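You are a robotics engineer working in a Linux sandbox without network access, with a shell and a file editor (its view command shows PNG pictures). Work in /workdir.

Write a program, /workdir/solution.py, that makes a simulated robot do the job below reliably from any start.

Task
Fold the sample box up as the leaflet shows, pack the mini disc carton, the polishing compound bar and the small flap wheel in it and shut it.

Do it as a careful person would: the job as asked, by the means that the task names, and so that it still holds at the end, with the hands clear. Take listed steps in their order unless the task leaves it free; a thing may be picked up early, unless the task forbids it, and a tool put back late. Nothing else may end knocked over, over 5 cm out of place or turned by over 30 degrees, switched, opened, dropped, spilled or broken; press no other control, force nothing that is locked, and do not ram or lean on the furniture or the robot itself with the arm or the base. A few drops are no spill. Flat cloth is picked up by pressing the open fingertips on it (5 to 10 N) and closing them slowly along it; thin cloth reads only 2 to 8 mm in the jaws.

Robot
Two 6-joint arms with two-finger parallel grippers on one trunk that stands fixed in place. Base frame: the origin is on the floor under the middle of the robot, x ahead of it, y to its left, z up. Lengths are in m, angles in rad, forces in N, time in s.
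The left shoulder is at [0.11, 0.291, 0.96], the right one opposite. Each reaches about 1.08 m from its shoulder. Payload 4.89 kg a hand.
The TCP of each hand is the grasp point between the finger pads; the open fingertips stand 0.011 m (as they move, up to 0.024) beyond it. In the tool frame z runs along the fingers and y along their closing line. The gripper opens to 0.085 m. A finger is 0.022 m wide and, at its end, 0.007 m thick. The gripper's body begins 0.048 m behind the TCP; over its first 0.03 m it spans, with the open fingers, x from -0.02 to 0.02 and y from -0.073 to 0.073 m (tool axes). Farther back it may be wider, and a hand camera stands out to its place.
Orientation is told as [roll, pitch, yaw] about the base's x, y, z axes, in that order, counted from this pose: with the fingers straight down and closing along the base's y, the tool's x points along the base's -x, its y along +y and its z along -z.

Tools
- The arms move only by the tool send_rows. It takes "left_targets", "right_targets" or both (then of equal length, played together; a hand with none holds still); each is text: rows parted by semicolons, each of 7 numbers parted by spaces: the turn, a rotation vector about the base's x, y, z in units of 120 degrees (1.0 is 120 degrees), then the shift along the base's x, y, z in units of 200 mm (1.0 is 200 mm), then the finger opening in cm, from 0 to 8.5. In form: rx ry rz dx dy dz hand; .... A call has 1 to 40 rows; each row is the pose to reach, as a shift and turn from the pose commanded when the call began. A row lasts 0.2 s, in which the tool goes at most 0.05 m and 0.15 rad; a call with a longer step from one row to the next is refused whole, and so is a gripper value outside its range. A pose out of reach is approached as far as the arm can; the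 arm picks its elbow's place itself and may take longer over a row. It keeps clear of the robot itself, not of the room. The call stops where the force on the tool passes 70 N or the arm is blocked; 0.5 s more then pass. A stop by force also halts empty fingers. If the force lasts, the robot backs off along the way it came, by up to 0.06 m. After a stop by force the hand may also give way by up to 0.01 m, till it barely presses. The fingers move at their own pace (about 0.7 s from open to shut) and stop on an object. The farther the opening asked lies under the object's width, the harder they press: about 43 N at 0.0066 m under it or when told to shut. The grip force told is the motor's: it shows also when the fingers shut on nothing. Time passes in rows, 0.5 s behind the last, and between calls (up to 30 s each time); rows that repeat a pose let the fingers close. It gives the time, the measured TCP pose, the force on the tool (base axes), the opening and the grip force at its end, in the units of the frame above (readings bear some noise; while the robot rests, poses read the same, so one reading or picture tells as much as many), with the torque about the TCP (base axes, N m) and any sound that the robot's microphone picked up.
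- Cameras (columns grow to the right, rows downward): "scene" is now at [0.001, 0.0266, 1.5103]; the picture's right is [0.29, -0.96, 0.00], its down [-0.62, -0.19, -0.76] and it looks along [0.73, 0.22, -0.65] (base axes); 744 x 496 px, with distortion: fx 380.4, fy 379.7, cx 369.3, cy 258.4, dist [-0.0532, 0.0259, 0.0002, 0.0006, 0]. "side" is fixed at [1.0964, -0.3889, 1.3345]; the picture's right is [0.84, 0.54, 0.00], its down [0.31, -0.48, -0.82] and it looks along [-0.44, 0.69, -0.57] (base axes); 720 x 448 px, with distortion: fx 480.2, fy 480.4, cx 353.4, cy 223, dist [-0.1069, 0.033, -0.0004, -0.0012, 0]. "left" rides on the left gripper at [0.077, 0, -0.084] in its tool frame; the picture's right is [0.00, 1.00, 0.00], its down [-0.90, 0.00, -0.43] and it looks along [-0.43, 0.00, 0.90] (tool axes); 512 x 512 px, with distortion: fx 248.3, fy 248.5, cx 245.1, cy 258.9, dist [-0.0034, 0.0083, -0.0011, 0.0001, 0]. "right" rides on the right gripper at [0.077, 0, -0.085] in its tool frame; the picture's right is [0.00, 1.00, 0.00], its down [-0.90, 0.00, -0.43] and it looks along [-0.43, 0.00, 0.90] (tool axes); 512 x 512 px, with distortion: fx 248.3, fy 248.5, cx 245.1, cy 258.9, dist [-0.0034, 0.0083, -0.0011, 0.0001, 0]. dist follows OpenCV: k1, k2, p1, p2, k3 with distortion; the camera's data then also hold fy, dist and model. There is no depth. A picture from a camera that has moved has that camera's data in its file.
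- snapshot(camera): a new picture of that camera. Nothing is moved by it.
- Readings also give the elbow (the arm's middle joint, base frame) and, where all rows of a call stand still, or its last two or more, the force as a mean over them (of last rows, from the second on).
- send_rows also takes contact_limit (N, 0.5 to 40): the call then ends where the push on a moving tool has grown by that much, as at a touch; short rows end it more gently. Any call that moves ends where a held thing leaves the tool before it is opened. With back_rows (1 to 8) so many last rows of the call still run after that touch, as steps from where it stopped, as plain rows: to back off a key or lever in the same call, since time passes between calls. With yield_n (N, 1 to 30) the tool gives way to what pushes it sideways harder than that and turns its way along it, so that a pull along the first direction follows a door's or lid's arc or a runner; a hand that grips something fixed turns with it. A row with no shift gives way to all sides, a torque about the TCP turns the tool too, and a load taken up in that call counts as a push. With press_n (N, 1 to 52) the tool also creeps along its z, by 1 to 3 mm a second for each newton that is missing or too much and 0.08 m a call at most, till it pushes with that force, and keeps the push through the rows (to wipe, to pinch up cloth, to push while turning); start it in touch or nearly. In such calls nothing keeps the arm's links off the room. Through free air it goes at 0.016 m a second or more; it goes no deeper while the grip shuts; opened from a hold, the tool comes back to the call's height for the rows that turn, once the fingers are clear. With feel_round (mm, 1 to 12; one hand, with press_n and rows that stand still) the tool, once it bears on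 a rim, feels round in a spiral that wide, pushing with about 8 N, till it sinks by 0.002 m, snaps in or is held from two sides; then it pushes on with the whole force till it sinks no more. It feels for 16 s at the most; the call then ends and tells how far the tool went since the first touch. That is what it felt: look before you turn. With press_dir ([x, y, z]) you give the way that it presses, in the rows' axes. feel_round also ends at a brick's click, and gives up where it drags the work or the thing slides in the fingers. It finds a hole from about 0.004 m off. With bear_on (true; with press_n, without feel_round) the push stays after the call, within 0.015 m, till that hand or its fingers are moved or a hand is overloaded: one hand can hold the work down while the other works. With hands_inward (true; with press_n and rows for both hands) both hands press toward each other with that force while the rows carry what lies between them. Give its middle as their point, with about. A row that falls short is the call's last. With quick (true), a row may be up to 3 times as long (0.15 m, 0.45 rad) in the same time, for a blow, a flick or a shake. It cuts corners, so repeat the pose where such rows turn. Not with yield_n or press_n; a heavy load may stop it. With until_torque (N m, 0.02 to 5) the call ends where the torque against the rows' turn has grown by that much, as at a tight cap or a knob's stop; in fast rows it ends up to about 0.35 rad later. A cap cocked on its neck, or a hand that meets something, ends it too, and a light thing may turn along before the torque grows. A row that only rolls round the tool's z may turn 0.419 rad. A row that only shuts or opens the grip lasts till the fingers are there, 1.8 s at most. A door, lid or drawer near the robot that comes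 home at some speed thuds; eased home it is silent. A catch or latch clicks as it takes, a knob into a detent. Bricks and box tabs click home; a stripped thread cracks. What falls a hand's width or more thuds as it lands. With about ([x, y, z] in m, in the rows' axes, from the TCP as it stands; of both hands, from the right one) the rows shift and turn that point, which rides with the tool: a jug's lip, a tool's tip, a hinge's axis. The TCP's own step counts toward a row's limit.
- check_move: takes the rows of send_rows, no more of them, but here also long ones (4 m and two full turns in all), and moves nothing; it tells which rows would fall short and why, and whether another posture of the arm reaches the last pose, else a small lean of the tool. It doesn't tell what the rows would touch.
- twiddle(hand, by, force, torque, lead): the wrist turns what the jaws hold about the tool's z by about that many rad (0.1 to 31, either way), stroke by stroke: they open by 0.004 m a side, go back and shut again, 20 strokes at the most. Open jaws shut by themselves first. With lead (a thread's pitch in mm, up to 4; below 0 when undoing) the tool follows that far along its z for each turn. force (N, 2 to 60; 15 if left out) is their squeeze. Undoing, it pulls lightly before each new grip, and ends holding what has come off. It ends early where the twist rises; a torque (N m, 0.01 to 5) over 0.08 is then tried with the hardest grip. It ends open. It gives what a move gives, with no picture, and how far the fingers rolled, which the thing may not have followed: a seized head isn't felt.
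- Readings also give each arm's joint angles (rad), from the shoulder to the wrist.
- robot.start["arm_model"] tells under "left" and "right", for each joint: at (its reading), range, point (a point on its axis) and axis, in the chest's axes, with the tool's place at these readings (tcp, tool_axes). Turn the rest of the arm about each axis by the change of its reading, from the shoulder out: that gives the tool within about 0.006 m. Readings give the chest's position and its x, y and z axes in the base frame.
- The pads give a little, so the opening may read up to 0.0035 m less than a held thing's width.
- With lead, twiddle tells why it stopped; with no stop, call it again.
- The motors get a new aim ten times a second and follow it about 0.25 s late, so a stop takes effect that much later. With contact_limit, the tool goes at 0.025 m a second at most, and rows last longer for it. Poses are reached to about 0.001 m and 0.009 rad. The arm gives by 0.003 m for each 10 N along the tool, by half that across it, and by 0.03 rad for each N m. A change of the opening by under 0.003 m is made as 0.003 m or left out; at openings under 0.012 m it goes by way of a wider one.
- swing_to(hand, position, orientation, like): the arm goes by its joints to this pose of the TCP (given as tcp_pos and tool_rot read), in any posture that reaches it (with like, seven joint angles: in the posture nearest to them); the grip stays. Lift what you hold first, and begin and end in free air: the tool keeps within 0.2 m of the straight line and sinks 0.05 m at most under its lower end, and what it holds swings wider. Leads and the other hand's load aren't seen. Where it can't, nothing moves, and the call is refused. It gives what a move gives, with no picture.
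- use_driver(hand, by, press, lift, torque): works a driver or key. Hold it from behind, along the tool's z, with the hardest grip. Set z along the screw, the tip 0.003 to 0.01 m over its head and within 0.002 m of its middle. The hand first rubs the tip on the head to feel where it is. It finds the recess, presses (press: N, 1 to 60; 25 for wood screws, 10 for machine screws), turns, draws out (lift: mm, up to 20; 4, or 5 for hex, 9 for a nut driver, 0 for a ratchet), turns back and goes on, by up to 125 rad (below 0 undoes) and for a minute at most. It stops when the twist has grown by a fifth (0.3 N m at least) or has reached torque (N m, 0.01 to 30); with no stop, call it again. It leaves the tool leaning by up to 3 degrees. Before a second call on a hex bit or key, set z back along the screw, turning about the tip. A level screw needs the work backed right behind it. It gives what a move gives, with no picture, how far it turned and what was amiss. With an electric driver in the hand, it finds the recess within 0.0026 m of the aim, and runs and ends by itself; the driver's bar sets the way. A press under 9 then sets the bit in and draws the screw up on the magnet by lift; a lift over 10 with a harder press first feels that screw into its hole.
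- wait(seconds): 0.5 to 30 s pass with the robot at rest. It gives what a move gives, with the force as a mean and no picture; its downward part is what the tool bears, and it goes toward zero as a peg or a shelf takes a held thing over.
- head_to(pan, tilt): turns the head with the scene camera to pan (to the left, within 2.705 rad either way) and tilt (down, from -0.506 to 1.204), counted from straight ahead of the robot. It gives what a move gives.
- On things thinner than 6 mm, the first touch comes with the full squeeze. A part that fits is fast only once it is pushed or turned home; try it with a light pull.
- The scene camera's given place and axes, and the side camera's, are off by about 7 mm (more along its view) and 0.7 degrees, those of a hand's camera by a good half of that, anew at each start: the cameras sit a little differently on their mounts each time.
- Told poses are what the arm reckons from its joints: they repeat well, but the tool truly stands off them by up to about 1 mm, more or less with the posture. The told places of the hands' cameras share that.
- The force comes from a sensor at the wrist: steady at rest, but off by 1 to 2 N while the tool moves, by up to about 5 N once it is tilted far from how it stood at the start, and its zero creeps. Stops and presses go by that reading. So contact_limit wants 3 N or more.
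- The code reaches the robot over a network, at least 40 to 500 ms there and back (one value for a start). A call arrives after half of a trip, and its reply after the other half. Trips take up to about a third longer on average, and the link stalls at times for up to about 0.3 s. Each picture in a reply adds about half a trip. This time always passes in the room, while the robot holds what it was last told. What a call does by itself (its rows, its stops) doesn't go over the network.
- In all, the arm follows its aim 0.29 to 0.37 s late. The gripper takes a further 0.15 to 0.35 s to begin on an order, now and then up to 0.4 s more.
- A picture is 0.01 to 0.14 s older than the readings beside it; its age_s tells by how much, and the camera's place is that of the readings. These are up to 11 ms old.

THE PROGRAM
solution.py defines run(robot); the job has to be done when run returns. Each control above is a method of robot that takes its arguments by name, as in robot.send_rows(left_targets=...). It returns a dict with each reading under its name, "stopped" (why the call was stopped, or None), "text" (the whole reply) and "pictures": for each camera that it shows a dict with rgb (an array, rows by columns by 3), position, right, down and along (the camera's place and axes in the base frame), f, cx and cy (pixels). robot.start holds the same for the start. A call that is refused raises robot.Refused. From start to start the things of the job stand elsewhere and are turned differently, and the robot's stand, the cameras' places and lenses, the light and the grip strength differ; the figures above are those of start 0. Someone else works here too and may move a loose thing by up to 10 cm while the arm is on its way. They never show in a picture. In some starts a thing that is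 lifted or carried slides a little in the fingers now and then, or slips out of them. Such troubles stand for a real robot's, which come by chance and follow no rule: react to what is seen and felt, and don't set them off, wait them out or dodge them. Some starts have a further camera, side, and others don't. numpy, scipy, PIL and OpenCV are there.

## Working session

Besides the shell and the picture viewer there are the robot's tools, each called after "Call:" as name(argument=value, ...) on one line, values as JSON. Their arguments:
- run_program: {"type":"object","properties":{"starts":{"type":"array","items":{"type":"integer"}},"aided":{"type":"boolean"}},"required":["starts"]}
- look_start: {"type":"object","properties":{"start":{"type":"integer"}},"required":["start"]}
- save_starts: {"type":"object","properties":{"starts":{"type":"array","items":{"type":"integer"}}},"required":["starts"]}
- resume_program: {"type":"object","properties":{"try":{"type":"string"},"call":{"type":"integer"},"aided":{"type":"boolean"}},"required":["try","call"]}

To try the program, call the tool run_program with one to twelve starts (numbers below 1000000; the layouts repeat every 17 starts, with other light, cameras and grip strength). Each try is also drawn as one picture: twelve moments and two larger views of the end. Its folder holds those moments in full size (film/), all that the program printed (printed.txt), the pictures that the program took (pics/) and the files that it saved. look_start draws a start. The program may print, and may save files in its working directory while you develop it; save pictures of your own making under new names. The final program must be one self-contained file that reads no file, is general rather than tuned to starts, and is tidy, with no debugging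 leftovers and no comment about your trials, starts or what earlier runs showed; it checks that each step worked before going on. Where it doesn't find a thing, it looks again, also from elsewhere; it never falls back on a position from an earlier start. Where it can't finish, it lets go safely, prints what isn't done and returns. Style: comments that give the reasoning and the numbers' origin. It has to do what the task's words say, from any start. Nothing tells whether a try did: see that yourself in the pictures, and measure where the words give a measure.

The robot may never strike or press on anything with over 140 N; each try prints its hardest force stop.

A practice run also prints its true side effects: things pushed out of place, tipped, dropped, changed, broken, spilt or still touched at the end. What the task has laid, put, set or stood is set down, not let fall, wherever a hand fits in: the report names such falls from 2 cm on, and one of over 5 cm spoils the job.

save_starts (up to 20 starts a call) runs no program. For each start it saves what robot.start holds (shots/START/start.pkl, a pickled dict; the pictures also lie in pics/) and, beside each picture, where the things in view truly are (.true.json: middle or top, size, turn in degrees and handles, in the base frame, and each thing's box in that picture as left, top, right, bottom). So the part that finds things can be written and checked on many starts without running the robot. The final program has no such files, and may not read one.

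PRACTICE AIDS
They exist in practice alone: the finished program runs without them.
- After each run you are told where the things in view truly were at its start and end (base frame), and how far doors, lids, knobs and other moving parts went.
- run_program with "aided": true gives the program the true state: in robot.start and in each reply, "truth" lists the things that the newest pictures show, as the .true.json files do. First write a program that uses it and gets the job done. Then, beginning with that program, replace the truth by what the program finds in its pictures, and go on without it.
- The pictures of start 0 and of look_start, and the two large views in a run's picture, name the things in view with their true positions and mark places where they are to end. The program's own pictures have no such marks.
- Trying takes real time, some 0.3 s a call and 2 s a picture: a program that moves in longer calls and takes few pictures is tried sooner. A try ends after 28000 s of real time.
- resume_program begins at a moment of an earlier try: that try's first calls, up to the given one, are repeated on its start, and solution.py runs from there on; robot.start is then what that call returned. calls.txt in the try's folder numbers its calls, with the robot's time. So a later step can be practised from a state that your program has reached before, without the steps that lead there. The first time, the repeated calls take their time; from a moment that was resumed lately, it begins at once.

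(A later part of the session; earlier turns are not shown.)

Call:
run_program(starts=[102,103,104,105,106,107,108,109,110,111,112,113])

```text
start 102: the program ran to its end; ended at 801 s after 369 calls; force stops 0; side effects: none; picture: runs/064_start102/film.png
truly, at the start (base frame, m): sample box middle [0.756, 0.353, 0.741], turned 46.0 degrees; mini disc carton middle [1.027, 0.248, 0.75], turned 160.0 degrees; sample box inside top [0.755, 0.354, 0.743], turned 46.0 degrees; polishing compound bar middle [0.945, 0.038, 0.75], turned -157.0 degrees; small flap wheel middle [0.872, 0.114, 0.75], turned -63.0 degrees; sample box left lid wing middle [0.522, 0.432, 0.741], turned to 0.0 degrees (shut 90.0, open 0.0); sample box left back ear middle [0.594, 0.347, 0.741], turned to 0.0 degrees (shut 90.0, open 0.0); sample box lid middle [0.599, 0.506, 0.741], turned to 0.0 degrees (shut 90.0, open 0.0); sample box back wall middle [0.675, 0.431, 0.741], turned to -0.0 degrees (shut 90.0, open 0.0); sample box left side middle [0.674, 0.269, 0.741], turned to 0.0 degrees (shut 90.0, open 0.0); sample box lid flap middle [0.525, 0.577, 0.741], turned to 0.0 degrees (shut 90.0, open 0.0); sample box left front ear middle [0.755, 0.191, 0.741], turned to -0.0 degrees (shut 90.0, open 0.0); sample box right lid wing middle [0.671, 0.585, 0.741], turned to 0.0 degrees (shut 90.0, open 0.0)
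truly, at the end (base frame, m): sample box middle [0.587, 0.354, 0.741], turned 46.0 degrees; mini disc carton middle [0.622, 0.364, 0.753], turned -133.0 degrees; sample box inside top [0.585, 0.355, 0.743], turned 46.0 degrees; polishing compound bar middle [0.553, 0.388, 0.753], turned -134.0 degrees; small flap wheel middle [0.577, 0.319, 0.753], turned -48.0 degrees; sample box right back ear middle [0.571, 0.457, 0.767], turned to 89.5 degrees (shut 90.0, open 0.0); sample box back wall middle [0.524, 0.415, 0.767], turned to 87.7 degrees (shut 90.0, open 0.0)
truly, parts that move: sample box left lid wing turns from 90 (shut) to 0 (open) degrees: 0 at the start, 0 to 164.1 on the way, 97.6 at the end; sample box left back ear turns from 90 (shut) to 0 (open) degrees: 0 at the start, -55.7 to 152.2 on the way, 89.5 at the end; sample box lid turns from 90 (shut) to 0 (open) degrees: 0 at the start, -0.8 to 94.6 on the way, 94.6 at the end; sample box back wall turns from 90 (shut) to 0 (open) degrees: -0 at the start, -0.2 to 90.5 on the way, 87.7 at the end; sample box left side turns from 90 (shut) to 0 (open) degrees: 0 at the start, 0 to 153.9 on the way, 90.3 at the end; sample box lid flap turns from 90 (shut) to 0 (open) degrees: 0 at the start, 0 to 110.4 on the way, 85.2 at the end; sample box left front ear turns from 90 (shut) to 0 (open) degrees: -0 at the start, -55.7 to 148.8 on the way, 89.6 at the end; sample box right lid wing turns from 90 (shut) to 0 (open) degrees: 0 at the start, 0 to 167 on the way, 99.4 at the end
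The box is folded, packed and shut.

start 103: the program ran to its end; ended at 964 s after 360 calls; force stops 0; side effects: none; picture: runs/064_start103/film.png
truly, at the start (base frame, m): sample box middle [0.759, -0.199, 0.741], turned -1.0 degrees; mini disc carton middle [0.666, -0.516, 0.75], turned 62.0 degrees; sample box inside top [0.759, -0.198, 0.743], turned -1.0 degrees; polishing compound bar middle [0.861, -0.507, 0.75], turned -60.0 degrees; small flap wheel middle [0.922, -0.404, 0.75], turned -7.0 degrees; sample box left lid wing middle [0.656, 0.025, 0.741], turned to 0.0 degrees (shut 90.0, open 0.0); sample box left back ear middle [0.644, -0.086, 0.741], turned to 0.0 degrees (shut 90.0, open 0.0); sample box lid middle [0.763, 0.02, 0.741], turned to 0.0 degrees (shut 90.0, open 0.0); sample box back wall middle [0.761, -0.087, 0.741], turned to -0.0 degrees (shut 90.0, open 0.0); sample box left side middle [0.642, -0.197, 0.741], turned to 0.0 degrees (shut 90.0, open 0.0); sample box lid flap middle [0.765, 0.122, 0.741], turned to 0.0 degrees (shut 90.0, open 0.0); sample box left front ear middle [0.64, -0.31, 0.741], turned to -0.0 degrees (shut 90.0, open 0.0); sample box right lid wing middle [0.87, 0.021, 0.741], turned to 0.0 degrees (shut 90.0, open 0.0); sample box right back ear middle [0.878, -0.09, 0.741], turned to 0.0 degrees (shut 90.0, open 0.0)
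truly, at the end (base frame, m): sample box middle [0.66, 0.062, 0.741], turned 3.0 degrees; mini disc carton middle [0.694, 0.044, 0.753], turned 94.0 degrees; sample box inside top [0.66, 0.063, 0.743], turned 3.0 degrees; polishing compound bar middle [0.661, 0.11, 0.753], turned 3.0 degrees; small flap wheel middle [0.63, 0.042, 0.753], turned 11.0 degrees; sample box left back ear middle [0.593, 0.142, 0.767], turned to 89.5 degrees (shut 90.0, open 0.0); sample box back wall middle [0.656, 0.149, 0.767], turned to 87.7 degrees (shut 90.0, open 0.0); sample box right back ear middle [0.719, 0.148, 0.767], turned to 89.5 degrees (shut 90.0, open 0.0)
truly, parts that move: sample box left lid wing turns from 90 (shut) to 0 (open) degrees: 0 at the start, -0.3 to 160.7 on the way, 95.7 at the end; sample box left back ear turns from 90 (shut) to 0 (open) degrees: 0 at the start, -52.3 to 150.4 on the way, 89.5 at the end; sample box lid turns from 90 (shut) to 0 (open) degrees: 0 at the start, -1 to 94.4 on the way, 94.4 at the end; sample box back wall turns from 90 (shut) to 0 (open) degrees: -0 at the start, -0.2 to 90.5 on the way, 87.7 at the end; sample box left side turns from 90 (shut) to 0 (open) degrees: 0 at the start, -2.1 to 152.9 on the way, 90.2 at the end; sample box lid flap turns from 90 (shut) to 0 (open) degrees: 0 at the start, 0 to 116.3 on the way, 85.3 at the end; sample box left front ear turns from 90 (shut) to 0 (open) degrees: -0 at the start, -52.3 to 147 on the way, 89.6 at the end; sample box right lid wing turns from 90 (shut) to 0 (open) degrees: 0 at the start, 0 to 165.1 on the way, 98.4 at the end
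The box is folded, packed and shut.

start 104: the program ran to its end; ended at 837 s after 384 calls; force stops 0; side effects: none; picture: runs/064_start104/film.png
truly, at the start (base frame, m): sample box middle [0.799, -0.124, 0.741], turned -3.0 degrees; mini disc carton middle [0.687, -0.404, 0.75], turned 67.0 degrees; sample box inside top [0.799, -0.122, 0.743], turned -3.0 degrees; polishing compound bar middle [0.938, -0.541, 0.75], turned -49.0 degrees; small flap wheel middle [0.899, -0.42, 0.75], turned 55.0 degrees; sample box left back ear middle [0.688, -0.006, 0.741], turned to 0.0 degrees (shut 90.0, open 0.0); sample box left lid wing middle [0.704, 0.104, 0.741], turned to 0.0 degrees (shut 90.0, open 0.0); sample box left side middle [0.682, -0.118, 0.741], turned to 0.0 degrees (shut 90.0, open 0.0); sample box back wall middle [0.805, -0.012, 0.741], turned to -0.0 degrees (shut 90.0, open 0.0); sample box lid middle [0.81, 0.095, 0.741], turned to 0.0 degrees (shut 90.0, open 0.0); sample box lid flap middle [0.815, 0.198, 0.741], turned to 0.0 degrees (shut 90.0, open 0.0); sample box left front ear middle [0.677, -0.23, 0.741], turned to -0.0 degrees (shut 90.0, open 0.0); sample box right back ear middle [0.922, -0.018, 0.741], turned to 0.0 degrees (shut 90.0, open 0.0); sample box right lid wing middle [0.917, 0.093, 0.741], turned to 0.0 degrees (shut 90.0, open 0.0); sample box front wall middle [0.793, -0.236, 0.741], turned to -0.0 degrees (shut 90.0, open 0.0); sample box right side middle [0.916, -0.13, 0.741], turned to 0.0 degrees (shut 90.0, open 0.0)
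truly, at the end (base frame, m): sample box middle [0.649, 0.08, 0.741], turned 3.0 degrees; mini disc carton middle [0.685, 0.062, 0.753], turned 91.0 degrees; sample box inside top [0.649, 0.081, 0.743], turned 3.0 degrees; polishing compound bar middle [0.649, 0.129, 0.753], turned 3.0 degrees; small flap wheel middle [0.619, 0.06, 0.753], turned 73.0 degrees; sample box left back ear middle [0.582, 0.16, 0.767], turned to 89.5 degrees (shut 90.0, open 0.0); sample box back wall middle [0.645, 0.167, 0.767], turned to 88.3 degrees (shut 90.0, open 0.0); sample box right back ear middle [0.708, 0.166, 0.767], turned to 89.5 degrees (shut 90.0, open 0.0)
truly, parts that move: sample box left back ear turns from 90 (shut) to 0 (open) degrees: 0 at the start, -54.7 to 149.9 on the way, 89.5 at the end; sample box left lid wing turns from 90 (shut) to 0 (open) degrees: 0 at the start, -0.5 to 162.8 on the way, 96.8 at the end; sample box left side turns from 90 (shut) to 0 (open) degrees: 0 at the start, -2.7 to 153.6 on the way, 89.8 at the end; sample box back wall turns from 90 (shut) to 0 (open) degrees: -0 at the start, -0.2 to 90.5 on the way, 88.3 at the end; sample box lid turns from 90 (shut) to 0 (open) degrees: 0 at the start, -0.8 to 93.8 on the way, 93.8 at the end; sample box lid flap turns from 90 (shut) to 0 (open) degrees: 0 at the start, 0 to 115.6 on the way, 86 at the end; sample box left front ear turns from 90 (shut) to 0 (open) degrees: -0 at the start, -54.7 to 148.3 on the way, 89.6 at the end; sample box right back ear turns from 90 (shut) to 0 (open) degrees: 0 at the start, -29.9 to 147.5 on the way, 89.5 at the end
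The box is folded, packed and shut.

start 105: the program ran to its end; ended at 800 s after 364 calls; force stops 0; side effects: none; picture: runs/064_start105/film.png
truly, at the start (base frame, m): sample box middle [0.792, -0.108, 0.741], turned -21.0 degrees; mini disc carton middle [0.675, -0.362, 0.75], turned -101.0 degrees; sample box inside top [0.792, -0.106, 0.743], turned -21.0 degrees; polishing compound bar middle [0.765, -0.448, 0.75], turned -146.0 degrees; small flap wheel middle [0.861, -0.543, 0.75], turned 119.0 degrees; sample box left back ear middle [0.723, 0.039, 0.741], turned to 0.0 degrees (shut 90.0, open 0.0); sample box left side middle [0.682, -0.065, 0.741], turned to 0.0 degrees (shut 90.0, open 0.0); sample box left front ear middle [0.642, -0.17, 0.741], turned to -0.0 degrees (shut 90.0, open 0.0); sample box left lid wing middle [0.773, 0.139, 0.741], turned to 0.0 degrees (shut 90.0, open 0.0); sample box inner wall middle [0.73, -0.266, 0.741], turned to -0.0 degrees (shut 90.0, open 0.0); sample box wall top middle [0.74, -0.239, 0.741], turned to -0.0 degrees (shut 90.0, open 0.0); sample box back wall middle [0.832, -0.003, 0.741], turned to -0.0 degrees (shut 90.0, open 0.0); sample box front wall middle [0.751, -0.212, 0.741], turned to -0.0 degrees (shut 90.0, open 0.0); sample box lid middle [0.871, 0.097, 0.741], turned to 0.0 degrees (shut 90.0, open 0.0)
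truly, at the end (base frame, m): sample box middle [0.644, 0.1, 0.741], turned 1.0 degrees; mini disc carton middle [0.679, 0.081, 0.753], turned -90.0 degrees; sample box inside top [0.644, 0.102, 0.743], turned 1.0 degrees; polishing compound bar middle [0.645, 0.148, 0.753], turned -179.0 degrees; small flap wheel middle [0.613, 0.081, 0.753], turned 135.0 degrees; sample box left back ear middle [0.581, 0.183, 0.767], turned to 89.5 degrees (shut 90.0, open 0.0); sample box back wall middle [0.643, 0.188, 0.767], turned to 87.7 degrees (shut 90.0, open 0.0); sample box right back ear middle [0.706, 0.184, 0.767], turned to 89.5 degrees (shut 90.0, open 0.0); sample box left lid wing middle [0.559, 0.104, 0.77], turned to 96.3 degrees (shut 90.0, open 0.0); sample box left side middle [0.553, 0.099, 0.767], turned to 90.2 degrees (shut 90.0, open 0.0); sample box lid middle [0.644, 0.107, 0.789], turned to 94.5 degrees (shut 90.0, open 0.0)
truly, parts that move: sample box left back ear turns from 90 (shut) to 0 (open) degrees: 0 at the start, -54 to 151.3 on the way, 89.5 at the end; sample box left side turns from 90 (shut) to 0 (open) degrees: 0 at the start, -2.2 to 153.4 on the way, 90.2 at the end; sample box left front ear turns from 90 (shut) to 0 (open) degrees: -0 at the start, -54.1 to 146.2 on the way, 89.6 at the end; sample box left lid wing turns from 90 (shut) to 0 (open) degrees: 0 at the start, 0 to 162.1 on the way, 96.3 at the end; sample box inner wall turns from 90 (shut) to 0 (open) degrees: -0 at the start, -0 to 108.8 on the way, 89.8 at the end; sample box wall top turns from 90 (shut) to 0 (open) degrees: -0 at the start, -0 to 98.5 on the way, 89.4 at the end; sample box back wall turns from 90 (shut) to 0 (open) degrees: -0 at the start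, -0.2 to 90.5 on the way, 87.7 at the end; sample box front wall turns from 90 (shut) to 0 (open) degrees: -0 at the start, -0.1 to 91.1 on the way, 89.4 at the end
The box is folded, packed and shut.

start 106: the program ran to its end; ended at 783 s after 386 calls; force stops 0; side effects: none; picture: runs/064_start106/film.png
truly, at the start (base frame, m): sample box middle [0.817, -0.115, 0.741], turned 14.0 degrees; mini disc carton middle [0.731, -0.478, 0.75], turned -128.0 degrees; sample box inside top [0.817, -0.113, 0.743], turned 14.0 degrees; polishing compound bar middle [0.805, -0.389, 0.75], turned -166.0 degrees; small flap wheel middle [1.003, -0.396, 0.75], turned -159.0 degrees; sample box left lid wing middle [0.661, 0.076, 0.741], turned to 0.0 degrees (shut 90.0, open 0.0); sample box left back ear middle [0.677, -0.034, 0.741], turned to 0.0 degrees (shut 90.0, open 0.0); sample box lid middle [0.765, 0.098, 0.741], turned to 0.0 degrees (shut 90.0, open 0.0); sample box back wall middle [0.791, -0.006, 0.741], turned to -0.0 degrees (shut 90.0, open 0.0); sample box lid flap middle [0.741, 0.197, 0.741], turned to 0.0 degrees (shut 90.0, open 0.0); sample box left side middle [0.703, -0.143, 0.741], turned to 0.0 degrees (shut 90.0, open 0.0); sample box right lid wing middle [0.868, 0.126, 0.741], turned to 0.0 degrees (shut 90.0, open 0.0); sample box right back ear middle [0.904, 0.021, 0.741], turned to 0.0 degrees (shut 90.0, open 0.0); sample box left front ear middle [0.73, -0.252, 0.741], turned to -0.0 degrees (shut 90.0, open 0.0); sample box right side middle [0.931, -0.087, 0.741], turned to 0.0 degrees (shut 90.0, open 0.0); sample box front wall middle [0.844, -0.224, 0.741], turned to -0.0 degrees (shut 90.0, open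 0.0)
truly, at the end (base frame, m): sample box middle [0.649, 0.123, 0.741], turned 0.0 degrees; mini disc carton middle [0.681, 0.1, 0.753], turned -96.0 degrees; sample box inside top [0.649, 0.125, 0.743], turned 0.0 degrees; polishing compound bar middle [0.652, 0.149, 0.762], turned 177.0 degrees; small flap wheel middle [1.003, -0.396, 0.75], turned -159.0 degrees; sample box left lid wing middle [0.564, 0.345, 0.761], turned to 99.9 degrees (shut 90.0, open 0.0); sample box lid flap middle [0.647, 0.432, 0.761], turned to 68.0 degrees (shut 90.0, open 0.0); sample box lid middle [0.647, 0.342, 0.742], turned to -0.0 degrees (shut 90.0, open 0.0); sample box left back ear middle [0.585, 0.207, 0.767], turned to 88.5 degrees (shut 90.0, open 0.0); sample box right lid wing middle [0.731, 0.346, 0.761], turned to 98.4 degrees (shut 90.0, open 0.0); sample box back wall middle [0.648, 0.235, 0.742], turned to 0.0 degrees (shut 90.0, open 0.0); sample box right back ear middle [0.712, 0.208, 0.768], turned to 87.8 degrees (shut 90.0, open 0.0); sample box left side middle [0.558, 0.122, 0.767], turned to 89.9 degrees (shut 90.0, open 0.0)
truly, parts that move: sample box left lid wing turns from 90 (shut) to 0 (open) degrees: 0 at the start, -0.8 to 167.7 on the way, 99.9 at the end; sample box left back ear turns from 90 (shut) to 0 (open) degrees: 0 at the start, -49.4 to 149.7 on the way, 88.5 at the end; sample box lid turns from 90 (shut) to 0 (open) degrees: 0 at the start, -0.7 to 0.2 on the way, -0 at the end; sample box back wall turns from 90 (shut) to 0 (open) degrees: -0 at the start, -0.2 to 1.1 on the way, 0 at the end; sample box lid flap turns from 90 (shut) to 0 (open) degrees: 0 at the start, 0 to 116.3 on the way, 68 at the end; sample box left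 side turns from 90 (shut) to 0 (open) degrees: 0 at the start, -0.8 to 152.1 on the way, 89.9 at the end; sample box right lid wing turns from 90 (shut) to 0 (open) degrees: 0 at the start, 0 to 165.2 on the way, 98.4 at the end; sample box right back ear turns from 90 (shut) to 0 (open) degrees: 0 at the start, -39 to 149.1 on the way, 87.8 at the end
Stopped: the polishing compound bar could not be packed.
Not done: packing the samples, shutting the lid.

start 107: the program ran to its end; ended at 833 s after 347 calls; force stops 0; side effects: none; picture: runs/064_start107/film.png
truly, at the start (base frame, m): sample box middle [0.817, -0.074, 0.741], turned 2.0 degrees; mini disc carton middle [0.985, -0.35, 0.75], turned -86.0 degrees; sample box inside top [0.817, -0.072, 0.743], turned 2.0 degrees; polishing compound bar middle [0.725, -0.437, 0.75], turned 174.0 degrees; small flap wheel middle [0.859, -0.43, 0.75], turned -11.0 degrees; sample box left back ear middle [0.697, 0.035, 0.741], turned to 0.0 degrees (shut 90.0, open 0.0); sample box left lid wing middle [0.704, 0.146, 0.741], turned to 0.0 degrees (shut 90.0, open 0.0); sample box left side middle [0.7, -0.077, 0.741], turned to 0.0 degrees (shut 90.0, open 0.0); sample box back wall middle [0.814, 0.039, 0.741], turned to -0.0 degrees (shut 90.0, open 0.0); sample box lid middle [0.811, 0.146, 0.741], turned to 0.0 degrees (shut 90.0, open 0.0); sample box lid flap middle [0.808, 0.248, 0.741], turned to 0.0 degrees (shut 90.0, open 0.0); sample box left front ear middle [0.703, -0.189, 0.741], turned to -0.0 degrees (shut 90.0, open 0.0); sample box right lid wing middle [0.918, 0.152, 0.741], turned to 0.0 degrees (shut 90.0, open 0.0); sample box right back ear middle [0.931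, 0.041, 0.741], turned to 0.0 degrees (shut 90.0, open 0.0); sample box front wall middle [0.82, -0.186, 0.741], turned to -0.0 degrees (shut 90.0, open 0.0); sample box inner wall middle [0.822, -0.243, 0.741], turned to -0.0 degrees (shut 90.0, open 0.0)
truly, at the end (base frame, m): sample box middle [0.703, 0.138, 0.741], turned 3.0 degrees; mini disc carton middle [0.737, 0.121, 0.753], turned -87.0 degrees; sample box inside top [0.703, 0.139, 0.743], turned 3.0 degrees; polishing compound bar middle [0.7, 0.186, 0.753], turned -177.0 degrees; small flap wheel middle [0.671, 0.119, 0.753], turned 7.0 degrees; sample box left back ear middle [0.636, 0.218, 0.767], turned to 89.5 degrees (shut 90.0, open 0.0); sample box back wall middle [0.698, 0.225, 0.767], turned to 87.7 degrees (shut 90.0, open 0.0); sample box left lid wing middle [0.618, 0.138, 0.77], turned to 96.3 degrees (shut 90.0, open 0.0); sample box left side middle [0.611, 0.133, 0.767], turned to 89.8 degrees (shut 90.0, open 0.0); sample box right back ear middle [0.762, 0.224, 0.767], turned to 89.5 degrees (shut 90.0, open 0.0); sample box lid middle [0.702, 0.145, 0.79], turned to 94.2 degrees (shut 90.0, open 0.0)
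truly, parts that move: sample box left back ear turns from 90 (shut) to 0 (open) degrees: 0 at the start, -51.6 to 152.1 on the way, 89.5 at the end; sample box left lid wing turns from 90 (shut) to 0 (open) degrees: 0 at the start, -0.7 to 161.8 on the way, 96.3 at the end; sample box left side turns from 90 (shut) to 0 (open) degrees: 0 at the start, -2.3 to 152.7 on the way, 89.8 at the end; sample box back wall turns from 90 (shut) to 0 (open) degrees: -0 at the start, -0.2 to 90.5 on the way, 87.7 at the end; sample box lid turns from 90 (shut) to 0 (open) degrees: 0 at the start, -0.7 to 94.2 on the way, 94.2 at the end; sample box lid flap turns from 90 (shut) to 0 (open) degrees: 0 at the start, 0 to 115.2 on the way, 85.5 at the end; sample box left front ear turns from 90 (shut) to 0 (open) degrees: -0 at the start, -51.7 to 147.5 on the way, 89.6 at the end; sample box right lid wing turns from 90 (shut) to 0 (open) degrees: 0 at the start, 0 to 166.5 on the way, 99.2 at the end
The box is folded, packed and shut.

start 108: the program ran to its end; ended at 786 s after 353 calls; force stops 0; side effects: none; picture: runs/064_start108/film.png
truly, at the start (base frame, m): sample box middle [0.77, -0.118, 0.741], turned -32.0 degrees; mini disc carton middle [0.689, -0.394, 0.75], turned 140.0 degrees; sample box inside top [0.771, -0.117, 0.743], turned -32.0 degrees; polishing compound bar middle [0.809, -0.462, 0.75], turned 177.0 degrees; small flap wheel middle [0.982, -0.4, 0.75], turned 98.0 degrees; sample box left side middle [0.67, -0.057, 0.741], turned to 0.0 degrees (shut 90.0, open 0.0); sample box left back ear middle [0.729, 0.038, 0.741], turned to 0.0 degrees (shut 90.0, open 0.0); sample box left front ear middle [0.611, -0.153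, 0.741], turned to -0.0 degrees (shut 90.0, open 0.0); sample box left lid wing middle [0.796, 0.127, 0.741], turned to 0.0 degrees (shut 90.0, open 0.0); sample box back wall middle [0.829, -0.023, 0.741], turned to -0.0 degrees (shut 90.0, open 0.0); sample box front wall middle [0.711, -0.214, 0.741], turned to -0.0 degrees (shut 90.0, open 0.0); sample box lid middle [0.885, 0.068, 0.741], turned to 0.0 degrees (shut 90.0, open 0.0); sample box wall top middle [0.696, -0.239, 0.741], turned to -0.0 degrees (shut 90.0, open 0.0); sample box inner wall middle [0.681, -0.263, 0.741], turned to -0.0 degrees (shut 90.0, open 0.0); sample box right side middle [0.87, -0.18, 0.741], turned to 0.0 degrees (shut 90.0, open 0.0); sample box right back ear middle [0.928, -0.085, 0.741], turned to 0.0 degrees (shut 90.0, open 0.0)
truly, at the end (base frame, m): sample box middle [0.717, 0.136, 0.741], turned -2.0 degrees; mini disc carton middle [0.749, 0.116, 0.753], turned 177.0 degrees; sample box inside top [0.717, 0.138, 0.743], turned -2.0 degrees; polishing compound bar middle [0.718, 0.184, 0.753], turned 178.0 degrees; small flap wheel middle [0.684, 0.12, 0.753], turned 96.0 degrees; sample box left back ear middle [0.657, 0.222, 0.767], turned to 89.5 degrees (shut 90.0, open 0.0); sample box back wall middle [0.72, 0.224, 0.767], turned to 87.6 degrees (shut 90.0, open 0.0); sample box left lid wing middle [0.632, 0.144, 0.771], turned to 95.4 degrees (shut 90.0, open 0.0); sample box left side middle [0.625, 0.14, 0.767], turned to 89.8 degrees (shut 90.0, open 0.0); sample box lid middle [0.717, 0.143, 0.791], turned to 93.7 degrees (shut 90.0, open 0.0); sample box right back ear middle [0.783, 0.217, 0.767], turned to 89.5 degrees (shut 90.0, open 0.0)
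truly, parts that move: sample box left side turns from 90 (shut) to 0 (open) degrees: 0 at the start, -0.5 to 152.9 on the way, 89.8 at the end; sample box left back ear turns from 90 (shut) to 0 (open) degrees: 0 at the start, -52.2 to 150.9 on the way, 89.5 at the end; sample box left front ear turns from 90 (shut) to 0 (open) degrees: -0 at the start, -52.2 to 147.2 on the way, 89.6 at the end; sample box left lid wing turns from 90 (shut) to 0 (open) degrees: 0 at the start, 0 to 160.6 on the way, 95.4 at the end; sample box back wall turns from 90 (shut) to 0 (open) degrees: -0 at the start, -0.1 to 90.5 on the way, 87.6 at the end; sample box front wall turns from 90 (shut) to 0 (open) degrees: -0 at the start, -0.2 to 91.1 on the way, 89.4 at the end; sample box lid turns from 90 (shut) to 0 (open) degrees: 0 at the start, -0.8 to 93.7 on the way, 93.7 at the end; sample box wall top turns from 90 (shut) to 0 (open) degrees: -0 at the start, -0 to 97.2 on the way, 89.5 at the end
The box is folded, packed and shut.

start 109: the program ran to its end; ended at 1028 s after 394 calls; force stops 0; side effects: none; picture: runs/064_start109/film.png
truly, at the start (base frame, m): sample box middle [0.761, 0.32, 0.741], turned 43.0 degrees; mini disc carton middle [0.898, 0.062, 0.75], turned 56.0 degrees; sample box inside top [0.76, 0.321, 0.743], turned 43.0 degrees; polishing compound bar middle [1.03, 0.147, 0.75], turned -46.0 degrees; small flap wheel middle [1.005, -0.03, 0.75], turned 125.0 degrees; sample box left lid wing middle [0.532, 0.41, 0.741], turned to 0.0 degrees (shut 90.0, open 0.0); sample box left back ear middle [0.6, 0.322, 0.741], turned to 0.0 degrees (shut 90.0, open 0.0); sample box lid middle [0.612, 0.481, 0.741], turned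 to 0.0 degrees (shut 90.0, open 0.0); sample box lid flap middle [0.542, 0.556, 0.741], turned to 0.0 degrees (shut 90.0, open 0.0); sample box back wall middle [0.685, 0.402, 0.741], turned to -0.0 degrees (shut 90.0, open 0.0); sample box left side middle [0.676, 0.24, 0.741], turned to 0.0 degrees (shut 90.0, open 0.0); sample box left front ear middle [0.752, 0.158, 0.741], turned to -0.0 degrees (shut 90.0, open 0.0); sample box right lid wing middle [0.688, 0.556, 0.741], turned to 0.0 degrees (shut 90.0, open 0.0); sample box right back ear middle [0.771, 0.482, 0.741], turned to 0.0 degrees (shut 90.0, open 0.0)
truly, at the end (base frame, m): sample box middle [0.59, 0.353, 0.741], turned 47.0 degrees; mini disc carton middle [0.627, 0.364, 0.753], turned 46.0 degrees; sample box inside top [0.589, 0.354, 0.743], turned 47.0 degrees; polishing compound bar middle [0.556, 0.385, 0.753], turned 46.0 degrees; small flap wheel middle [0.582, 0.316, 0.753], turned -172.0 degrees; sample box right back ear middle [0.573, 0.456, 0.767], turned to 89.5 degrees (shut 90.0, open 0.0); sample box back wall middle [0.526, 0.413, 0.767], turned to 87.7 degrees (shut 90.0, open 0.0)
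truly, parts that move: sample box left lid wing turns from 90 (shut) to 0 (open) degrees: 0 at the start, -0.1 to 163.1 on the way, 97 at the end; sample box left back ear turns from 90 (shut) to 0 (open) degrees: 0 at the start, -57.3 to 151.5 on the way, 89.5 at the end; sample box lid turns from 90 (shut) to 0 (open) degrees: 0 at the start, -0.8 to 94.5 on the way, 94.5 at the end; sample box lid flap turns from 90 (shut) to 0 (open) degrees: 0 at the start, 0 to 114.3 on the way, 85.2 at the end; sample box back wall turns from 90 (shut) to 0 (open) degrees: -0 at the start, -0.1 to 90.5 on the way, 87.7 at the end; sample box left side turns from 90 (shut) to 0 (open) degrees: 0 at the start, 0 to 154.3 on the way, 90 at the end; sample box left front ear turns from 90 (shut) to 0 (open) degrees: -0 at the start, -57.4 to 147.4 on the way, 89.6 at the end; sample box right lid wing turns from 90 (shut) to 0 (open) degrees: 0 at the start, 0 to 167 on the way, 99.6 at the end
The box is folded, packed and shut.

start 110: the program ran to its end; ended at 856 s after 369 calls; force stops 0; side effects: none; picture: runs/064_start110/film.png
truly, at the start (base frame, m): sample box middle [0.786, -0.099, 0.741], turned 8.0 degrees; mini disc carton middle [0.713, -0.395, 0.75], turned 125.0 degrees; sample box inside top [0.786, -0.097, 0.743], turned 8.0 degrees; polishing compound bar middle [0.821, -0.387, 0.75], turned 156.0 degrees; small flap wheel middle [0.727, -0.491, 0.75], turned -90.0 degrees; sample box left back ear middle [0.656, -0.003, 0.741], turned to 0.0 degrees (shut 90.0, open 0.0); sample box left lid wing middle [0.651, 0.108, 0.741], turned to 0.0 degrees (shut 90.0, open 0.0); sample box left side middle [0.67, -0.114, 0.741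], turned to 0.0 degrees (shut 90.0, open 0.0); sample box back wall middle [0.772, 0.013, 0.741], turned to -0.0 degrees (shut 90.0, open 0.0); sample box lid middle [0.758, 0.119, 0.741], turned to 0.0 degrees (shut 90.0, open 0.0); sample box lid flap middle [0.744, 0.22, 0.741], turned to 0.0 degrees (shut 90.0, open 0.0); sample box left front ear middle [0.685, -0.225, 0.741], turned to -0.0 degrees (shut 90.0, open 0.0); sample box right lid wing middle [0.863, 0.136, 0.741], turned to 0.0 degrees (shut 90.0, open 0.0); sample box right back ear middle [0.888, 0.027, 0.741], turned to 0.0 degrees (shut 90.0, open 0.0); sample box front wall middle [0.801, -0.21, 0.741], turned to -0.0 degrees (shut 90.0, open 0.0); sample box right side middle [0.903, -0.083, 0.741], turned to 0.0 degrees (shut 90.0, open 0.0)
truly, at the end (base frame, m): sample box middle [0.642, 0.126, 0.741], turned 1.0 degrees; mini disc carton middle [0.675, 0.108, 0.753], turned 89.0 degrees; sample box inside top [0.642, 0.128, 0.743], turned 1.0 degrees; polishing compound bar middle [0.641, 0.174, 0.753], turned -180.0 degrees; small flap wheel middle [0.611, 0.108, 0.753], turned -74.0 degrees; sample box left back ear middle [0.578, 0.209, 0.767], turned to 89.5 degrees (shut 90.0, open 0.0); sample box back wall middle [0.641, 0.214, 0.767], turned to 87.7 degrees (shut 90.0, open 0.0); sample box right back ear middle [0.704, 0.211, 0.767], turned to 89.5 degrees (shut 90.0, open 0.0); sample box left lid wing middle [0.558, 0.129, 0.77], turned to 97.6 degrees (shut 90.0, open 0.0); sample box left side middle [0.551, 0.125, 0.767], turned to 89.8 degrees (shut 90.0, open 0.0); sample box lid middle [0.642, 0.133, 0.79], turned to 94.0 degrees (shut 90.0, open 0.0)
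truly, parts that move: sample box left back ear turns from 90 (shut) to 0 (open) degrees: 0 at the start, -59.6 to 151 on the way, 89.5 at the end; sample box left lid wing turns from 90 (shut) to 0 (open) degrees: 0 at the start, -0.4 to 164 on the way, 97.6 at the end; sample box left side turns from 90 (shut) to 0 (open) degrees: 0 at the start, -0.1 to 155 on the way, 89.8 at the end; sample box back wall turns from 90 (shut) to 0 (open) degrees: -0 at the start, -0.2 to 90.5 on the way, 87.7 at the end; sample box lid turns from 90 (shut) to 0 (open) degrees: 0 at the start, -0.8 to 94 on the way, 94 at the end; sample box lid flap turns from 90 (shut) to 0 (open) degrees: 0 at the start, 0 to 117.6 on the way, 85.7 at the end; sample box left front ear turns from 90 (shut) to 0 (open) degrees: -0 at the start, -59.7 to 146.9 on the way, 89.6 at the end; sample box right lid wing turns from 90 (shut) to 0 (open) degrees: 0 at the start, 0 to 166.9 on the way, 99.5 at the end
The box is folded, packed and shut.

start 111: the program ran to its end; ended at 14 s after 12 calls; force stops 0; side effects: none; picture: runs/064_start111/film.png
truly, at the start (base frame, m): sample box middle [0.844, -0.119, 0.741], turned 22.0 degrees; mini disc carton middle [0.66, -0.266, 0.75], turned -167.0 degrees; sample box inside top [0.844, -0.117, 0.743], turned 22.0 degrees; polishing compound bar middle [0.864, -0.418, 0.75], turned 94.0 degrees; small flap wheel middle [0.953, -0.348, 0.75], turned -108.0 degrees; sample box left lid wing middle [0.661, 0.047, 0.741], turned to 0.0 degrees (shut 90.0, open 0.0); sample box lid flap middle [0.722, 0.179, 0.741], turned to 0.0 degrees (shut 90.0, open 0.0); sample box lid middle [0.761, 0.084, 0.741], turned to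 0.0 degrees (shut 90.0, open 0.0); sample box left back ear middle [0.694, -0.06, 0.741], turned to 0.0 degrees (shut 90.0, open 0.0); sample box left front ear middle [0.779, -0.267, 0.741], turned to -0.0 degrees (shut 90.0, open 0.0); sample box back wall middle [0.802, -0.015, 0.741], turned to -0.0 degrees (shut 90.0, open 0.0); sample box left side middle [0.736, -0.163, 0.741], turned to 0.0 degrees (shut 90.0, open 0.0); sample box right lid wing middle [0.859, 0.128, 0.741], turned to 0.0 degrees (shut 90.0, open 0.0)
truly, at the end (base frame, m): sample box middle [0.844, -0.119, 0.741], turned 22.0 degrees; mini disc carton middle [0.66, -0.266, 0.75], turned -167.0 degrees; sample box inside top [0.844, -0.117, 0.743], turned 22.0 degrees; polishing compound bar middle [0.864, -0.418, 0.75], turned 94.0 degrees; small flap wheel middle [0.953, -0.348, 0.75], turned -108.0 degrees
truly, parts that move: sample box left lid wing turns from 90 (shut) to 0 (open) degrees: 0 at the start, 0 to 0 on the way, 0 at the end; sample box lid flap turns from 90 (shut) to 0 (open) degrees: 0 at the start, 0 to 0 on the way, 0 at the end; sample box lid turns from 90 (shut) to 0 (open) degrees: 0 at the start, 0 to 0 on the way, 0 at the end; sample box left back ear turns from 90 (shut) to 0 (open) degrees: 0 at the start, 0 to 0 on the way, 0 at the end; sample box left front ear turns from 90 (shut) to 0 (open) degrees: -0 at the start, -0 to -0 on the way, -0 at the end; sample box back wall turns from 90 (shut) to 0 (open) degrees: -0 at the start, -0 to -0 on the way, -0 at the end; sample box left side turns from 90 (shut) to 0 (open) degrees: 0 at the start, 0 to 0 on the way, 0 at the end; sample box right lid wing turns from 90 (shut) to 0 (open) degrees: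 0 at the start, 0 to 0 on the way, 0 at the end
Stopped: the flat box was not found.
Not done: finding the flat box, laying it along the table's edge, folding up the sides, folding in the ears, locking the front wall, folding the wings and the flap, packing the samples, shutting the lid.

start 112: the program ran to its end; ended at 1169 s after 561 calls; force stops 4, the hardest at 85 N; side effects: none; picture: runs/064_start112/film.png
truly, at the start (base frame, m): sample box middle [0.725, 0.404, 0.741], turned 65.0 degrees; mini disc carton middle [0.892, 0.201, 0.75], turned -40.0 degrees; sample box inside top [0.723, 0.404, 0.743], turned 65.0 degrees; polishing compound bar middle [0.863, 0.104, 0.75], turned -27.0 degrees; small flap wheel middle [0.972, 0.11, 0.75], turned -68.0 degrees; sample box right lid wing middle [0.566, 0.593, 0.741], turned to 0.0 degrees (shut 90.0, open 0.0); sample box lid middle [0.525, 0.495, 0.741], turned to -0.0 degrees (shut 90.0, open 0.0); sample box right back ear middle [0.672, 0.556, 0.741], turned to 0.0 degrees (shut 90.0, open 0.0); sample box back wall middle [0.622, 0.45, 0.741], turned to -0.0 degrees (shut 90.0, open 0.0); sample box lid flap middle [0.432, 0.537, 0.741], turned to 0.0 degrees (shut 90.0, open 0.0); sample box left lid wing middle [0.478, 0.399, 0.741], turned to 0.0 degrees (shut 90.0, open 0.0); sample box right side middle [0.773, 0.51, 0.741], turned to 0.0 degrees (shut 90.0, open 0.0); sample box left back ear middle [0.574, 0.344, 0.741], turned to 0.0 degrees (shut 90.0, open 0.0); sample box left side middle [0.676, 0.297, 0.741], turned to 0.0 degrees (shut 90.0, open 0.0); sample box right front ear middle [0.876, 0.463, 0.741], turned to -0.0 degrees (shut 90.0, open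 0.0); sample box front wall middle [0.827, 0.357, 0.741], turned to -0.0 degrees (shut 90.0, open 0.0)
truly, at the end (base frame, m): sample box middle [0.751, 0.293, 0.741], turned 39.0 degrees; mini disc carton middle [0.789, 0.3, 0.753], turned 40.0 degrees; sample box inside top [0.75, 0.294, 0.743], turned 39.0 degrees; polishing compound bar middle [0.721, 0.326, 0.753], turned 43.0 degrees; small flap wheel middle [0.737, 0.256, 0.753], turned -13.0 degrees
truly, parts that move: sample box right lid wing turns from 90 (shut) to 0 (open) degrees: 0 at the start, 0 to 165.7 on the way, 95.3 at the end; sample box lid turns from 90 (shut) to 0 (open) degrees: -0 at the start, -0.8 to 84.8 on the way, 45.1 at the end; sample box right back ear turns from 90 (shut) to 0 (open) degrees: 0 at the start, -43.3 to 148.8 on the way, 89.4 at the end; sample box back wall turns from 90 (shut) to 0 (open) degrees: -0 at the start, -0.3 to 90.5 on the way, 50.4 at the end; sample box lid flap turns from 90 (shut) to 0 (open) degrees: 0 at the start, 0 to 113.1 on the way, 53.8 at the end; sample box left lid wing turns from 90 (shut) to 0 (open) degrees: 0 at the start, -1.6 to 161.7 on the way, 95.6 at the end; sample box right side turns from 90 (shut) to 0 (open) degrees: 0 at the start, 0 to 150.5 on the way, 91.5 at the end; sample box left back ear turns from 90 (shut) to 0 (open) degrees: 0 at the start, -53.8 to 151.7 on the way, 89.2 at the end
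Stopped: the lid does not stay shut.
Not done: shutting the lid.

start 113: the program ran to its end; ended at 891 s after 379 calls; force stops 0; side effects: none; picture: runs/064_start113/film.png
truly, at the start (base frame, m): sample box middle [0.785, -0.042, 0.741], turned 1.0 degrees; mini disc carton middle [0.779, -0.468, 0.75], turned 100.0 degrees; sample box inside top [0.785, -0.04, 0.743], turned 1.0 degrees; polishing compound bar middle [0.858, -0.397, 0.75], turned 72.0 degrees; small flap wheel middle [0.706, -0.32, 0.75], turned 67.0 degrees; sample box left back ear middle [0.666, 0.068, 0.741], turned to 0.0 degrees (shut 90.0, open 0.0); sample box left side middle [0.667, -0.044, 0.741], turned to 0.0 degrees (shut 90.0, open 0.0); sample box left lid wing middle [0.674, 0.179, 0.741], turned to 0.0 degrees (shut 90.0, open 0.0); sample box inner wall middle [0.787, -0.212, 0.741], turned to -0.0 degrees (shut 90.0, open 0.0); sample box left front ear middle [0.669, -0.156, 0.741], turned to -0.0 degrees (shut 90.0, open 0.0); sample box back wall middle [0.783, 0.07, 0.741], turned to -0.0 degrees (shut 90.0, open 0.0); sample box wall top middle [0.787, -0.183, 0.741], turned to -0.0 degrees (shut 90.0, open 0.0); sample box lid middle [0.781, 0.177, 0.741], turned to 0.0 degrees (shut 90.0, open 0.0); sample box front wall middle [0.786, -0.154, 0.741], turned to -0.0 degrees (shut 90.0, open 0.0)
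truly, at the end (base frame, m): sample box middle [0.649, 0.13, 0.741], turned 2.0 degrees; mini disc carton middle [0.683, 0.112, 0.753], turned 93.0 degrees; sample box inside top [0.649, 0.132, 0.743], turned 2.0 degrees; polishing compound bar middle [0.651, 0.177, 0.753], turned 2.0 degrees; small flap wheel middle [0.617, 0.11, 0.753], turned 69.0 degrees; sample box left back ear middle [0.584, 0.212, 0.767], turned to 89.5 degrees (shut 90.0, open 0.0); sample box back wall middle [0.646, 0.218, 0.767], turned to 87.7 degrees (shut 90.0, open 0.0); sample box right back ear middle [0.709, 0.216, 0.767], turned to 89.5 degrees (shut 90.0, open 0.0); sample box left lid wing middle [0.565, 0.132, 0.769], turned to 97.7 degrees (shut 90.0, open 0.0); sample box left side middle [0.558, 0.127, 0.767], turned to 90.3 degrees (shut 90.0, open 0.0); sample box lid middle [0.649, 0.137, 0.789], turned to 94.6 degrees (shut 90.0, open 0.0)
truly, parts that move: sample box left back ear turns from 90 (shut) to 0 (open) degrees: 0 at the start, -57.5 to 151.3 on the way, 89.5 at the end; sample box left side turns from 90 (shut) to 0 (open) degrees: 0 at the start, -1 to 154.4 on the way, 90.3 at the end; sample box left lid wing turns from 90 (shut) to 0 (open) degrees: 0 at the start, 0 to 164.1 on the way, 97.7 at the end; sample box inner wall turns from 90 (shut) to 0 (open) degrees: -0 at the start, -0 to 107 on the way, 89.3 at the end; sample box left front ear turns from 90 (shut) to 0 (open) degrees: -0 at the start, -57.6 to 148.2 on the way, 89.6 at the end; sample box back wall turns from 90 (shut) to 0 (open) degrees: -0 at the start, -0.2 to 90.5 on the way, 87.7 at the end; sample box wall top turns from 90 (shut) to 0 (open) degrees: -0 at the start, -0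 to 98.3 on the way, 89.9 at the end; sample box lid turns from 90 (shut) to 0 (open) degrees: 0 at the start, -0.7 to 94.6 on the way, 94.6 at the end
The box is folded, packed and shut.
```

View /workdir/runs/064_start106/film.png

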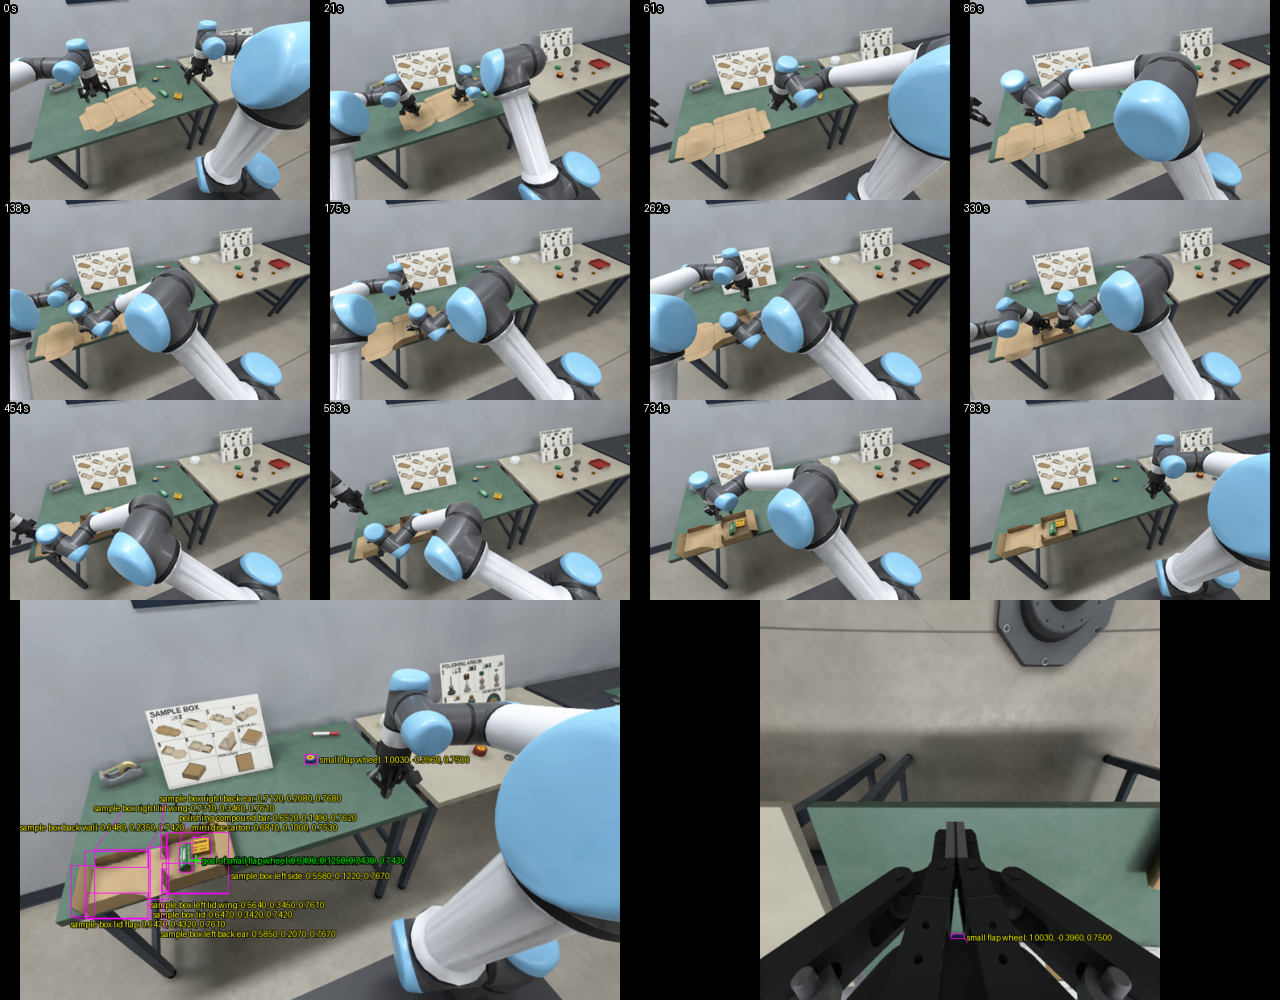

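```bash
cd /workdir; ls runs/064_start111 runs/064_start111/pics; ls runs/064_start106/pics | tr '\n' ' '; echo; ls runs/064_start112/pics | tr '\n' ' '; cat montage.py; head -5 runs/064_start106/calls.txt
```

```text
runs/064_start111:
calls.txt
film
film.png
pics
printed.txt
solution.py

runs/064_start111/pics:
000_left.json
000_left.png
000_right.json
000_right.png
000_scene.json
000_scene.png
000_side.json
000_side.png
001_scene.json
001_scene.png
004_scene.json
004_scene.png
007_scene.json
007_scene.png
010_scene.json
010_scene.png
000_left.json 000_left.png 000_right.json 000_right.png 000_scene.json 000_scene.png 000_side.json 000_side.png 001_scene.json 001_scene.png 005_left.json 005_left.png 007_left.json 007_left.png 025_left.json 025_left.png 028_left.json 028_left.png 042_left.json 042_left.png 046_left.json 046_left.png 049_left.json 049_left.png 052_left.json 052_left.png 056_right.json 056_right.png 058_right.json 058_right.png 061_right.json 061_right.png 065_left.json 065_left.png 071_right.json 071_right.png 086_right.json 086_right.png 093_right.json 093_right.png 099_left.json 099_left.png 113_left.json 113_left.png 118_right.json 118_right.png 124_left.json 124_left.png 132_left.json 132_left.png 134_left.json 134_left.png 143_left.json 143_left.png 147_right.json 147_right.png 153_left.json 153_left.png 161_left.json 161_left.png 165_left.json 165_left.png 171_right.json 171_right.png 179_right.json 179_right.png 182_left.json 182_left.png 188_right.json 188_right.png 205_right.json 205_right.png 207_right.json 207_right.png 221_right.json 221_right.png 230_left.json 230_left.png 235_right.json 235_right.png 248_right.json 248_right.png 254_right.json 254_right.png 257_left.json 257_left.png 259_left.json 259_left.png 271_left.json 271_left.png 274_right.json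 274_right.png 280_left.json 280_left.png 293_left.json 293_left.png 295_left.json 295_left.png 308_left.json 308_left.png 313_right.json 313_right.png 316_right.json 316_right.png 318_right.json 318_right.png 327_right.json 327_right.png 334_right.json 334_right.png 337_right.json 337_right.png 339_right.json 339_right.png 348_right.json 348_right.png 355_right.json 355_right.png 358_right.json 358_right.png 360_right.json 360_right.png 366_right.json 366_right.png 377_right.json 377_right.png 380_right.json 380_right.png 382_right.json 382_right.png 391_right.json 391_right.png 393_right.json 393_right.png 403_right.json 403_right.png 405_right.json 405_right.png 414_right.json 414_right.png 416_right.json 416_right.png 425_right.json 425_right.png 427_right.json 427_right.png 
000_left.json 000_left.png 000_right.json 000_right.png 000_scene.json 000_scene.png 000_side.json 000_side.png 001_scene.json 001_scene.png 005_left.json 005_left.png 007_left.json 007_left.png 026_left.json 026_left.png 028_left.json 028_left.png 043_left.json 043_left.png 045_left.json 045_left.png 060_left.json 060_left.png 062_left.json 062_left.png 077_left.json 077_left.png 079_left.json 079_left.png 093_left.json 093_left.png 095_left.json 095_left.png 109_left.json 109_left.png 112_left.json 112_left.png 115_left.json 115_left.png 117_left.json 117_left.png 121_right.json 121_right.png 123_right.json 123_right.png 126_right.json 126_right.png 129_left.json 129_left.png 135_right.json 135_right.png 149_right.json 149_right.png 155_right.json 155_right.png 161_left.json 161_left.png 174_left.json 174_left.png 179_right.json 179_right.png 184_left.json 184_left.png 192_left.json 192_left.png 195_left.json 195_left.png 203_left.json 203_left.png 207_right.json 207_right.png 213_left.json 213_left.png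 221_left.json 221_left.png 225_left.json 225_left.png 230_right.json 230_right.png 238_right.json 238_right.png 242_left.json 242_left.png 247_right.json 247_right.png 263_right.json 263_right.png 265_right.json 265_right.png 279_right.json 279_right.png 292_left.json 292_left.png 298_right.json 298_right.png 311_right.json 311_right.png 316_right.json 316_right.png 319_left.json 319_left.png 321_left.json 321_left.png 333_left.json 333_left.png 335_left.json 335_left.png 347_left.json 347_left.png 349_left.json 349_left.png 360_left.json 360_left.png 362_left.json 362_left.png 374_left.json 374_left.png 376_left.json 376_left.png 388_left.json 388_left.png 391_right.json 391_right.png 396_left.json 396_left.png 409_left.json 409_left.png 411_left.json 411_left.png 424_left.json 424_left.png 429_right.json 429_right.png 432_left.json 432_left.png 434_left.json 434_left.png 443_left.json 443_left.png 450_left.json 450_left.png 453_left.json 453_left.png 455_left.json 455_left.png 463_left.json 463_left.png 470_left.json 470_left.png 474_left.json 474_left.png 476_left.json 476_left.png 484_left.json 484_left.png 491_left.json 491_left.png 494_right.json 494_right.png 540_right.json 540_right.png 542_right.json 542_right.png 579_right.json 579_right.png 581_right.json 581_right.png 618_right.json 618_right.png import sys, cv2, numpy as np
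def montage(files, out, cols, scale=1.0, labels=None):
    ims=[]
    for i,f in enumerate(files):
        im=cv2.imread(f) if isinstance(f,str) else f
        if im is None: continue
        im=cv2.resize(im,None,fx=scale,fy=scale,interpolation=cv2.INTER_AREA if scale<1 else cv2.INTER_CUBIC)
        cv2.putText(im,str(labels[i] if labels else (f[-28:] if isinstance(f,str) else i)),(4,16),cv2.FONT_HERSHEY_SIMPLEX,0.5,(0,255,255),1)
        ims.append(im)
    h=max(i.shape[0] for i in ims); w=max(i.shape[1] for i in ims)
    rows=(len(ims)+cols-1)//cols
    M=np.zeros((rows*h,cols*w,3),np.uint8)
    for k,im in enumerate(ims):
        r,c=divmod(k,cols); M[r*h:r*h+im.shape[0],c*w:c*w+im.shape[1]]=im
    cv2.imwrite(out,M)
if __name__=='__main__':
    montage(sys.argv[4:],sys.argv[1],int(sys.argv[2]),float(sys.argv[3]))
1 0.1 s snapshot
2 3.2 s send_rows
3 5.3 s send_rows
4 5.4 s snapshot
5 7.8 s send_rows
```

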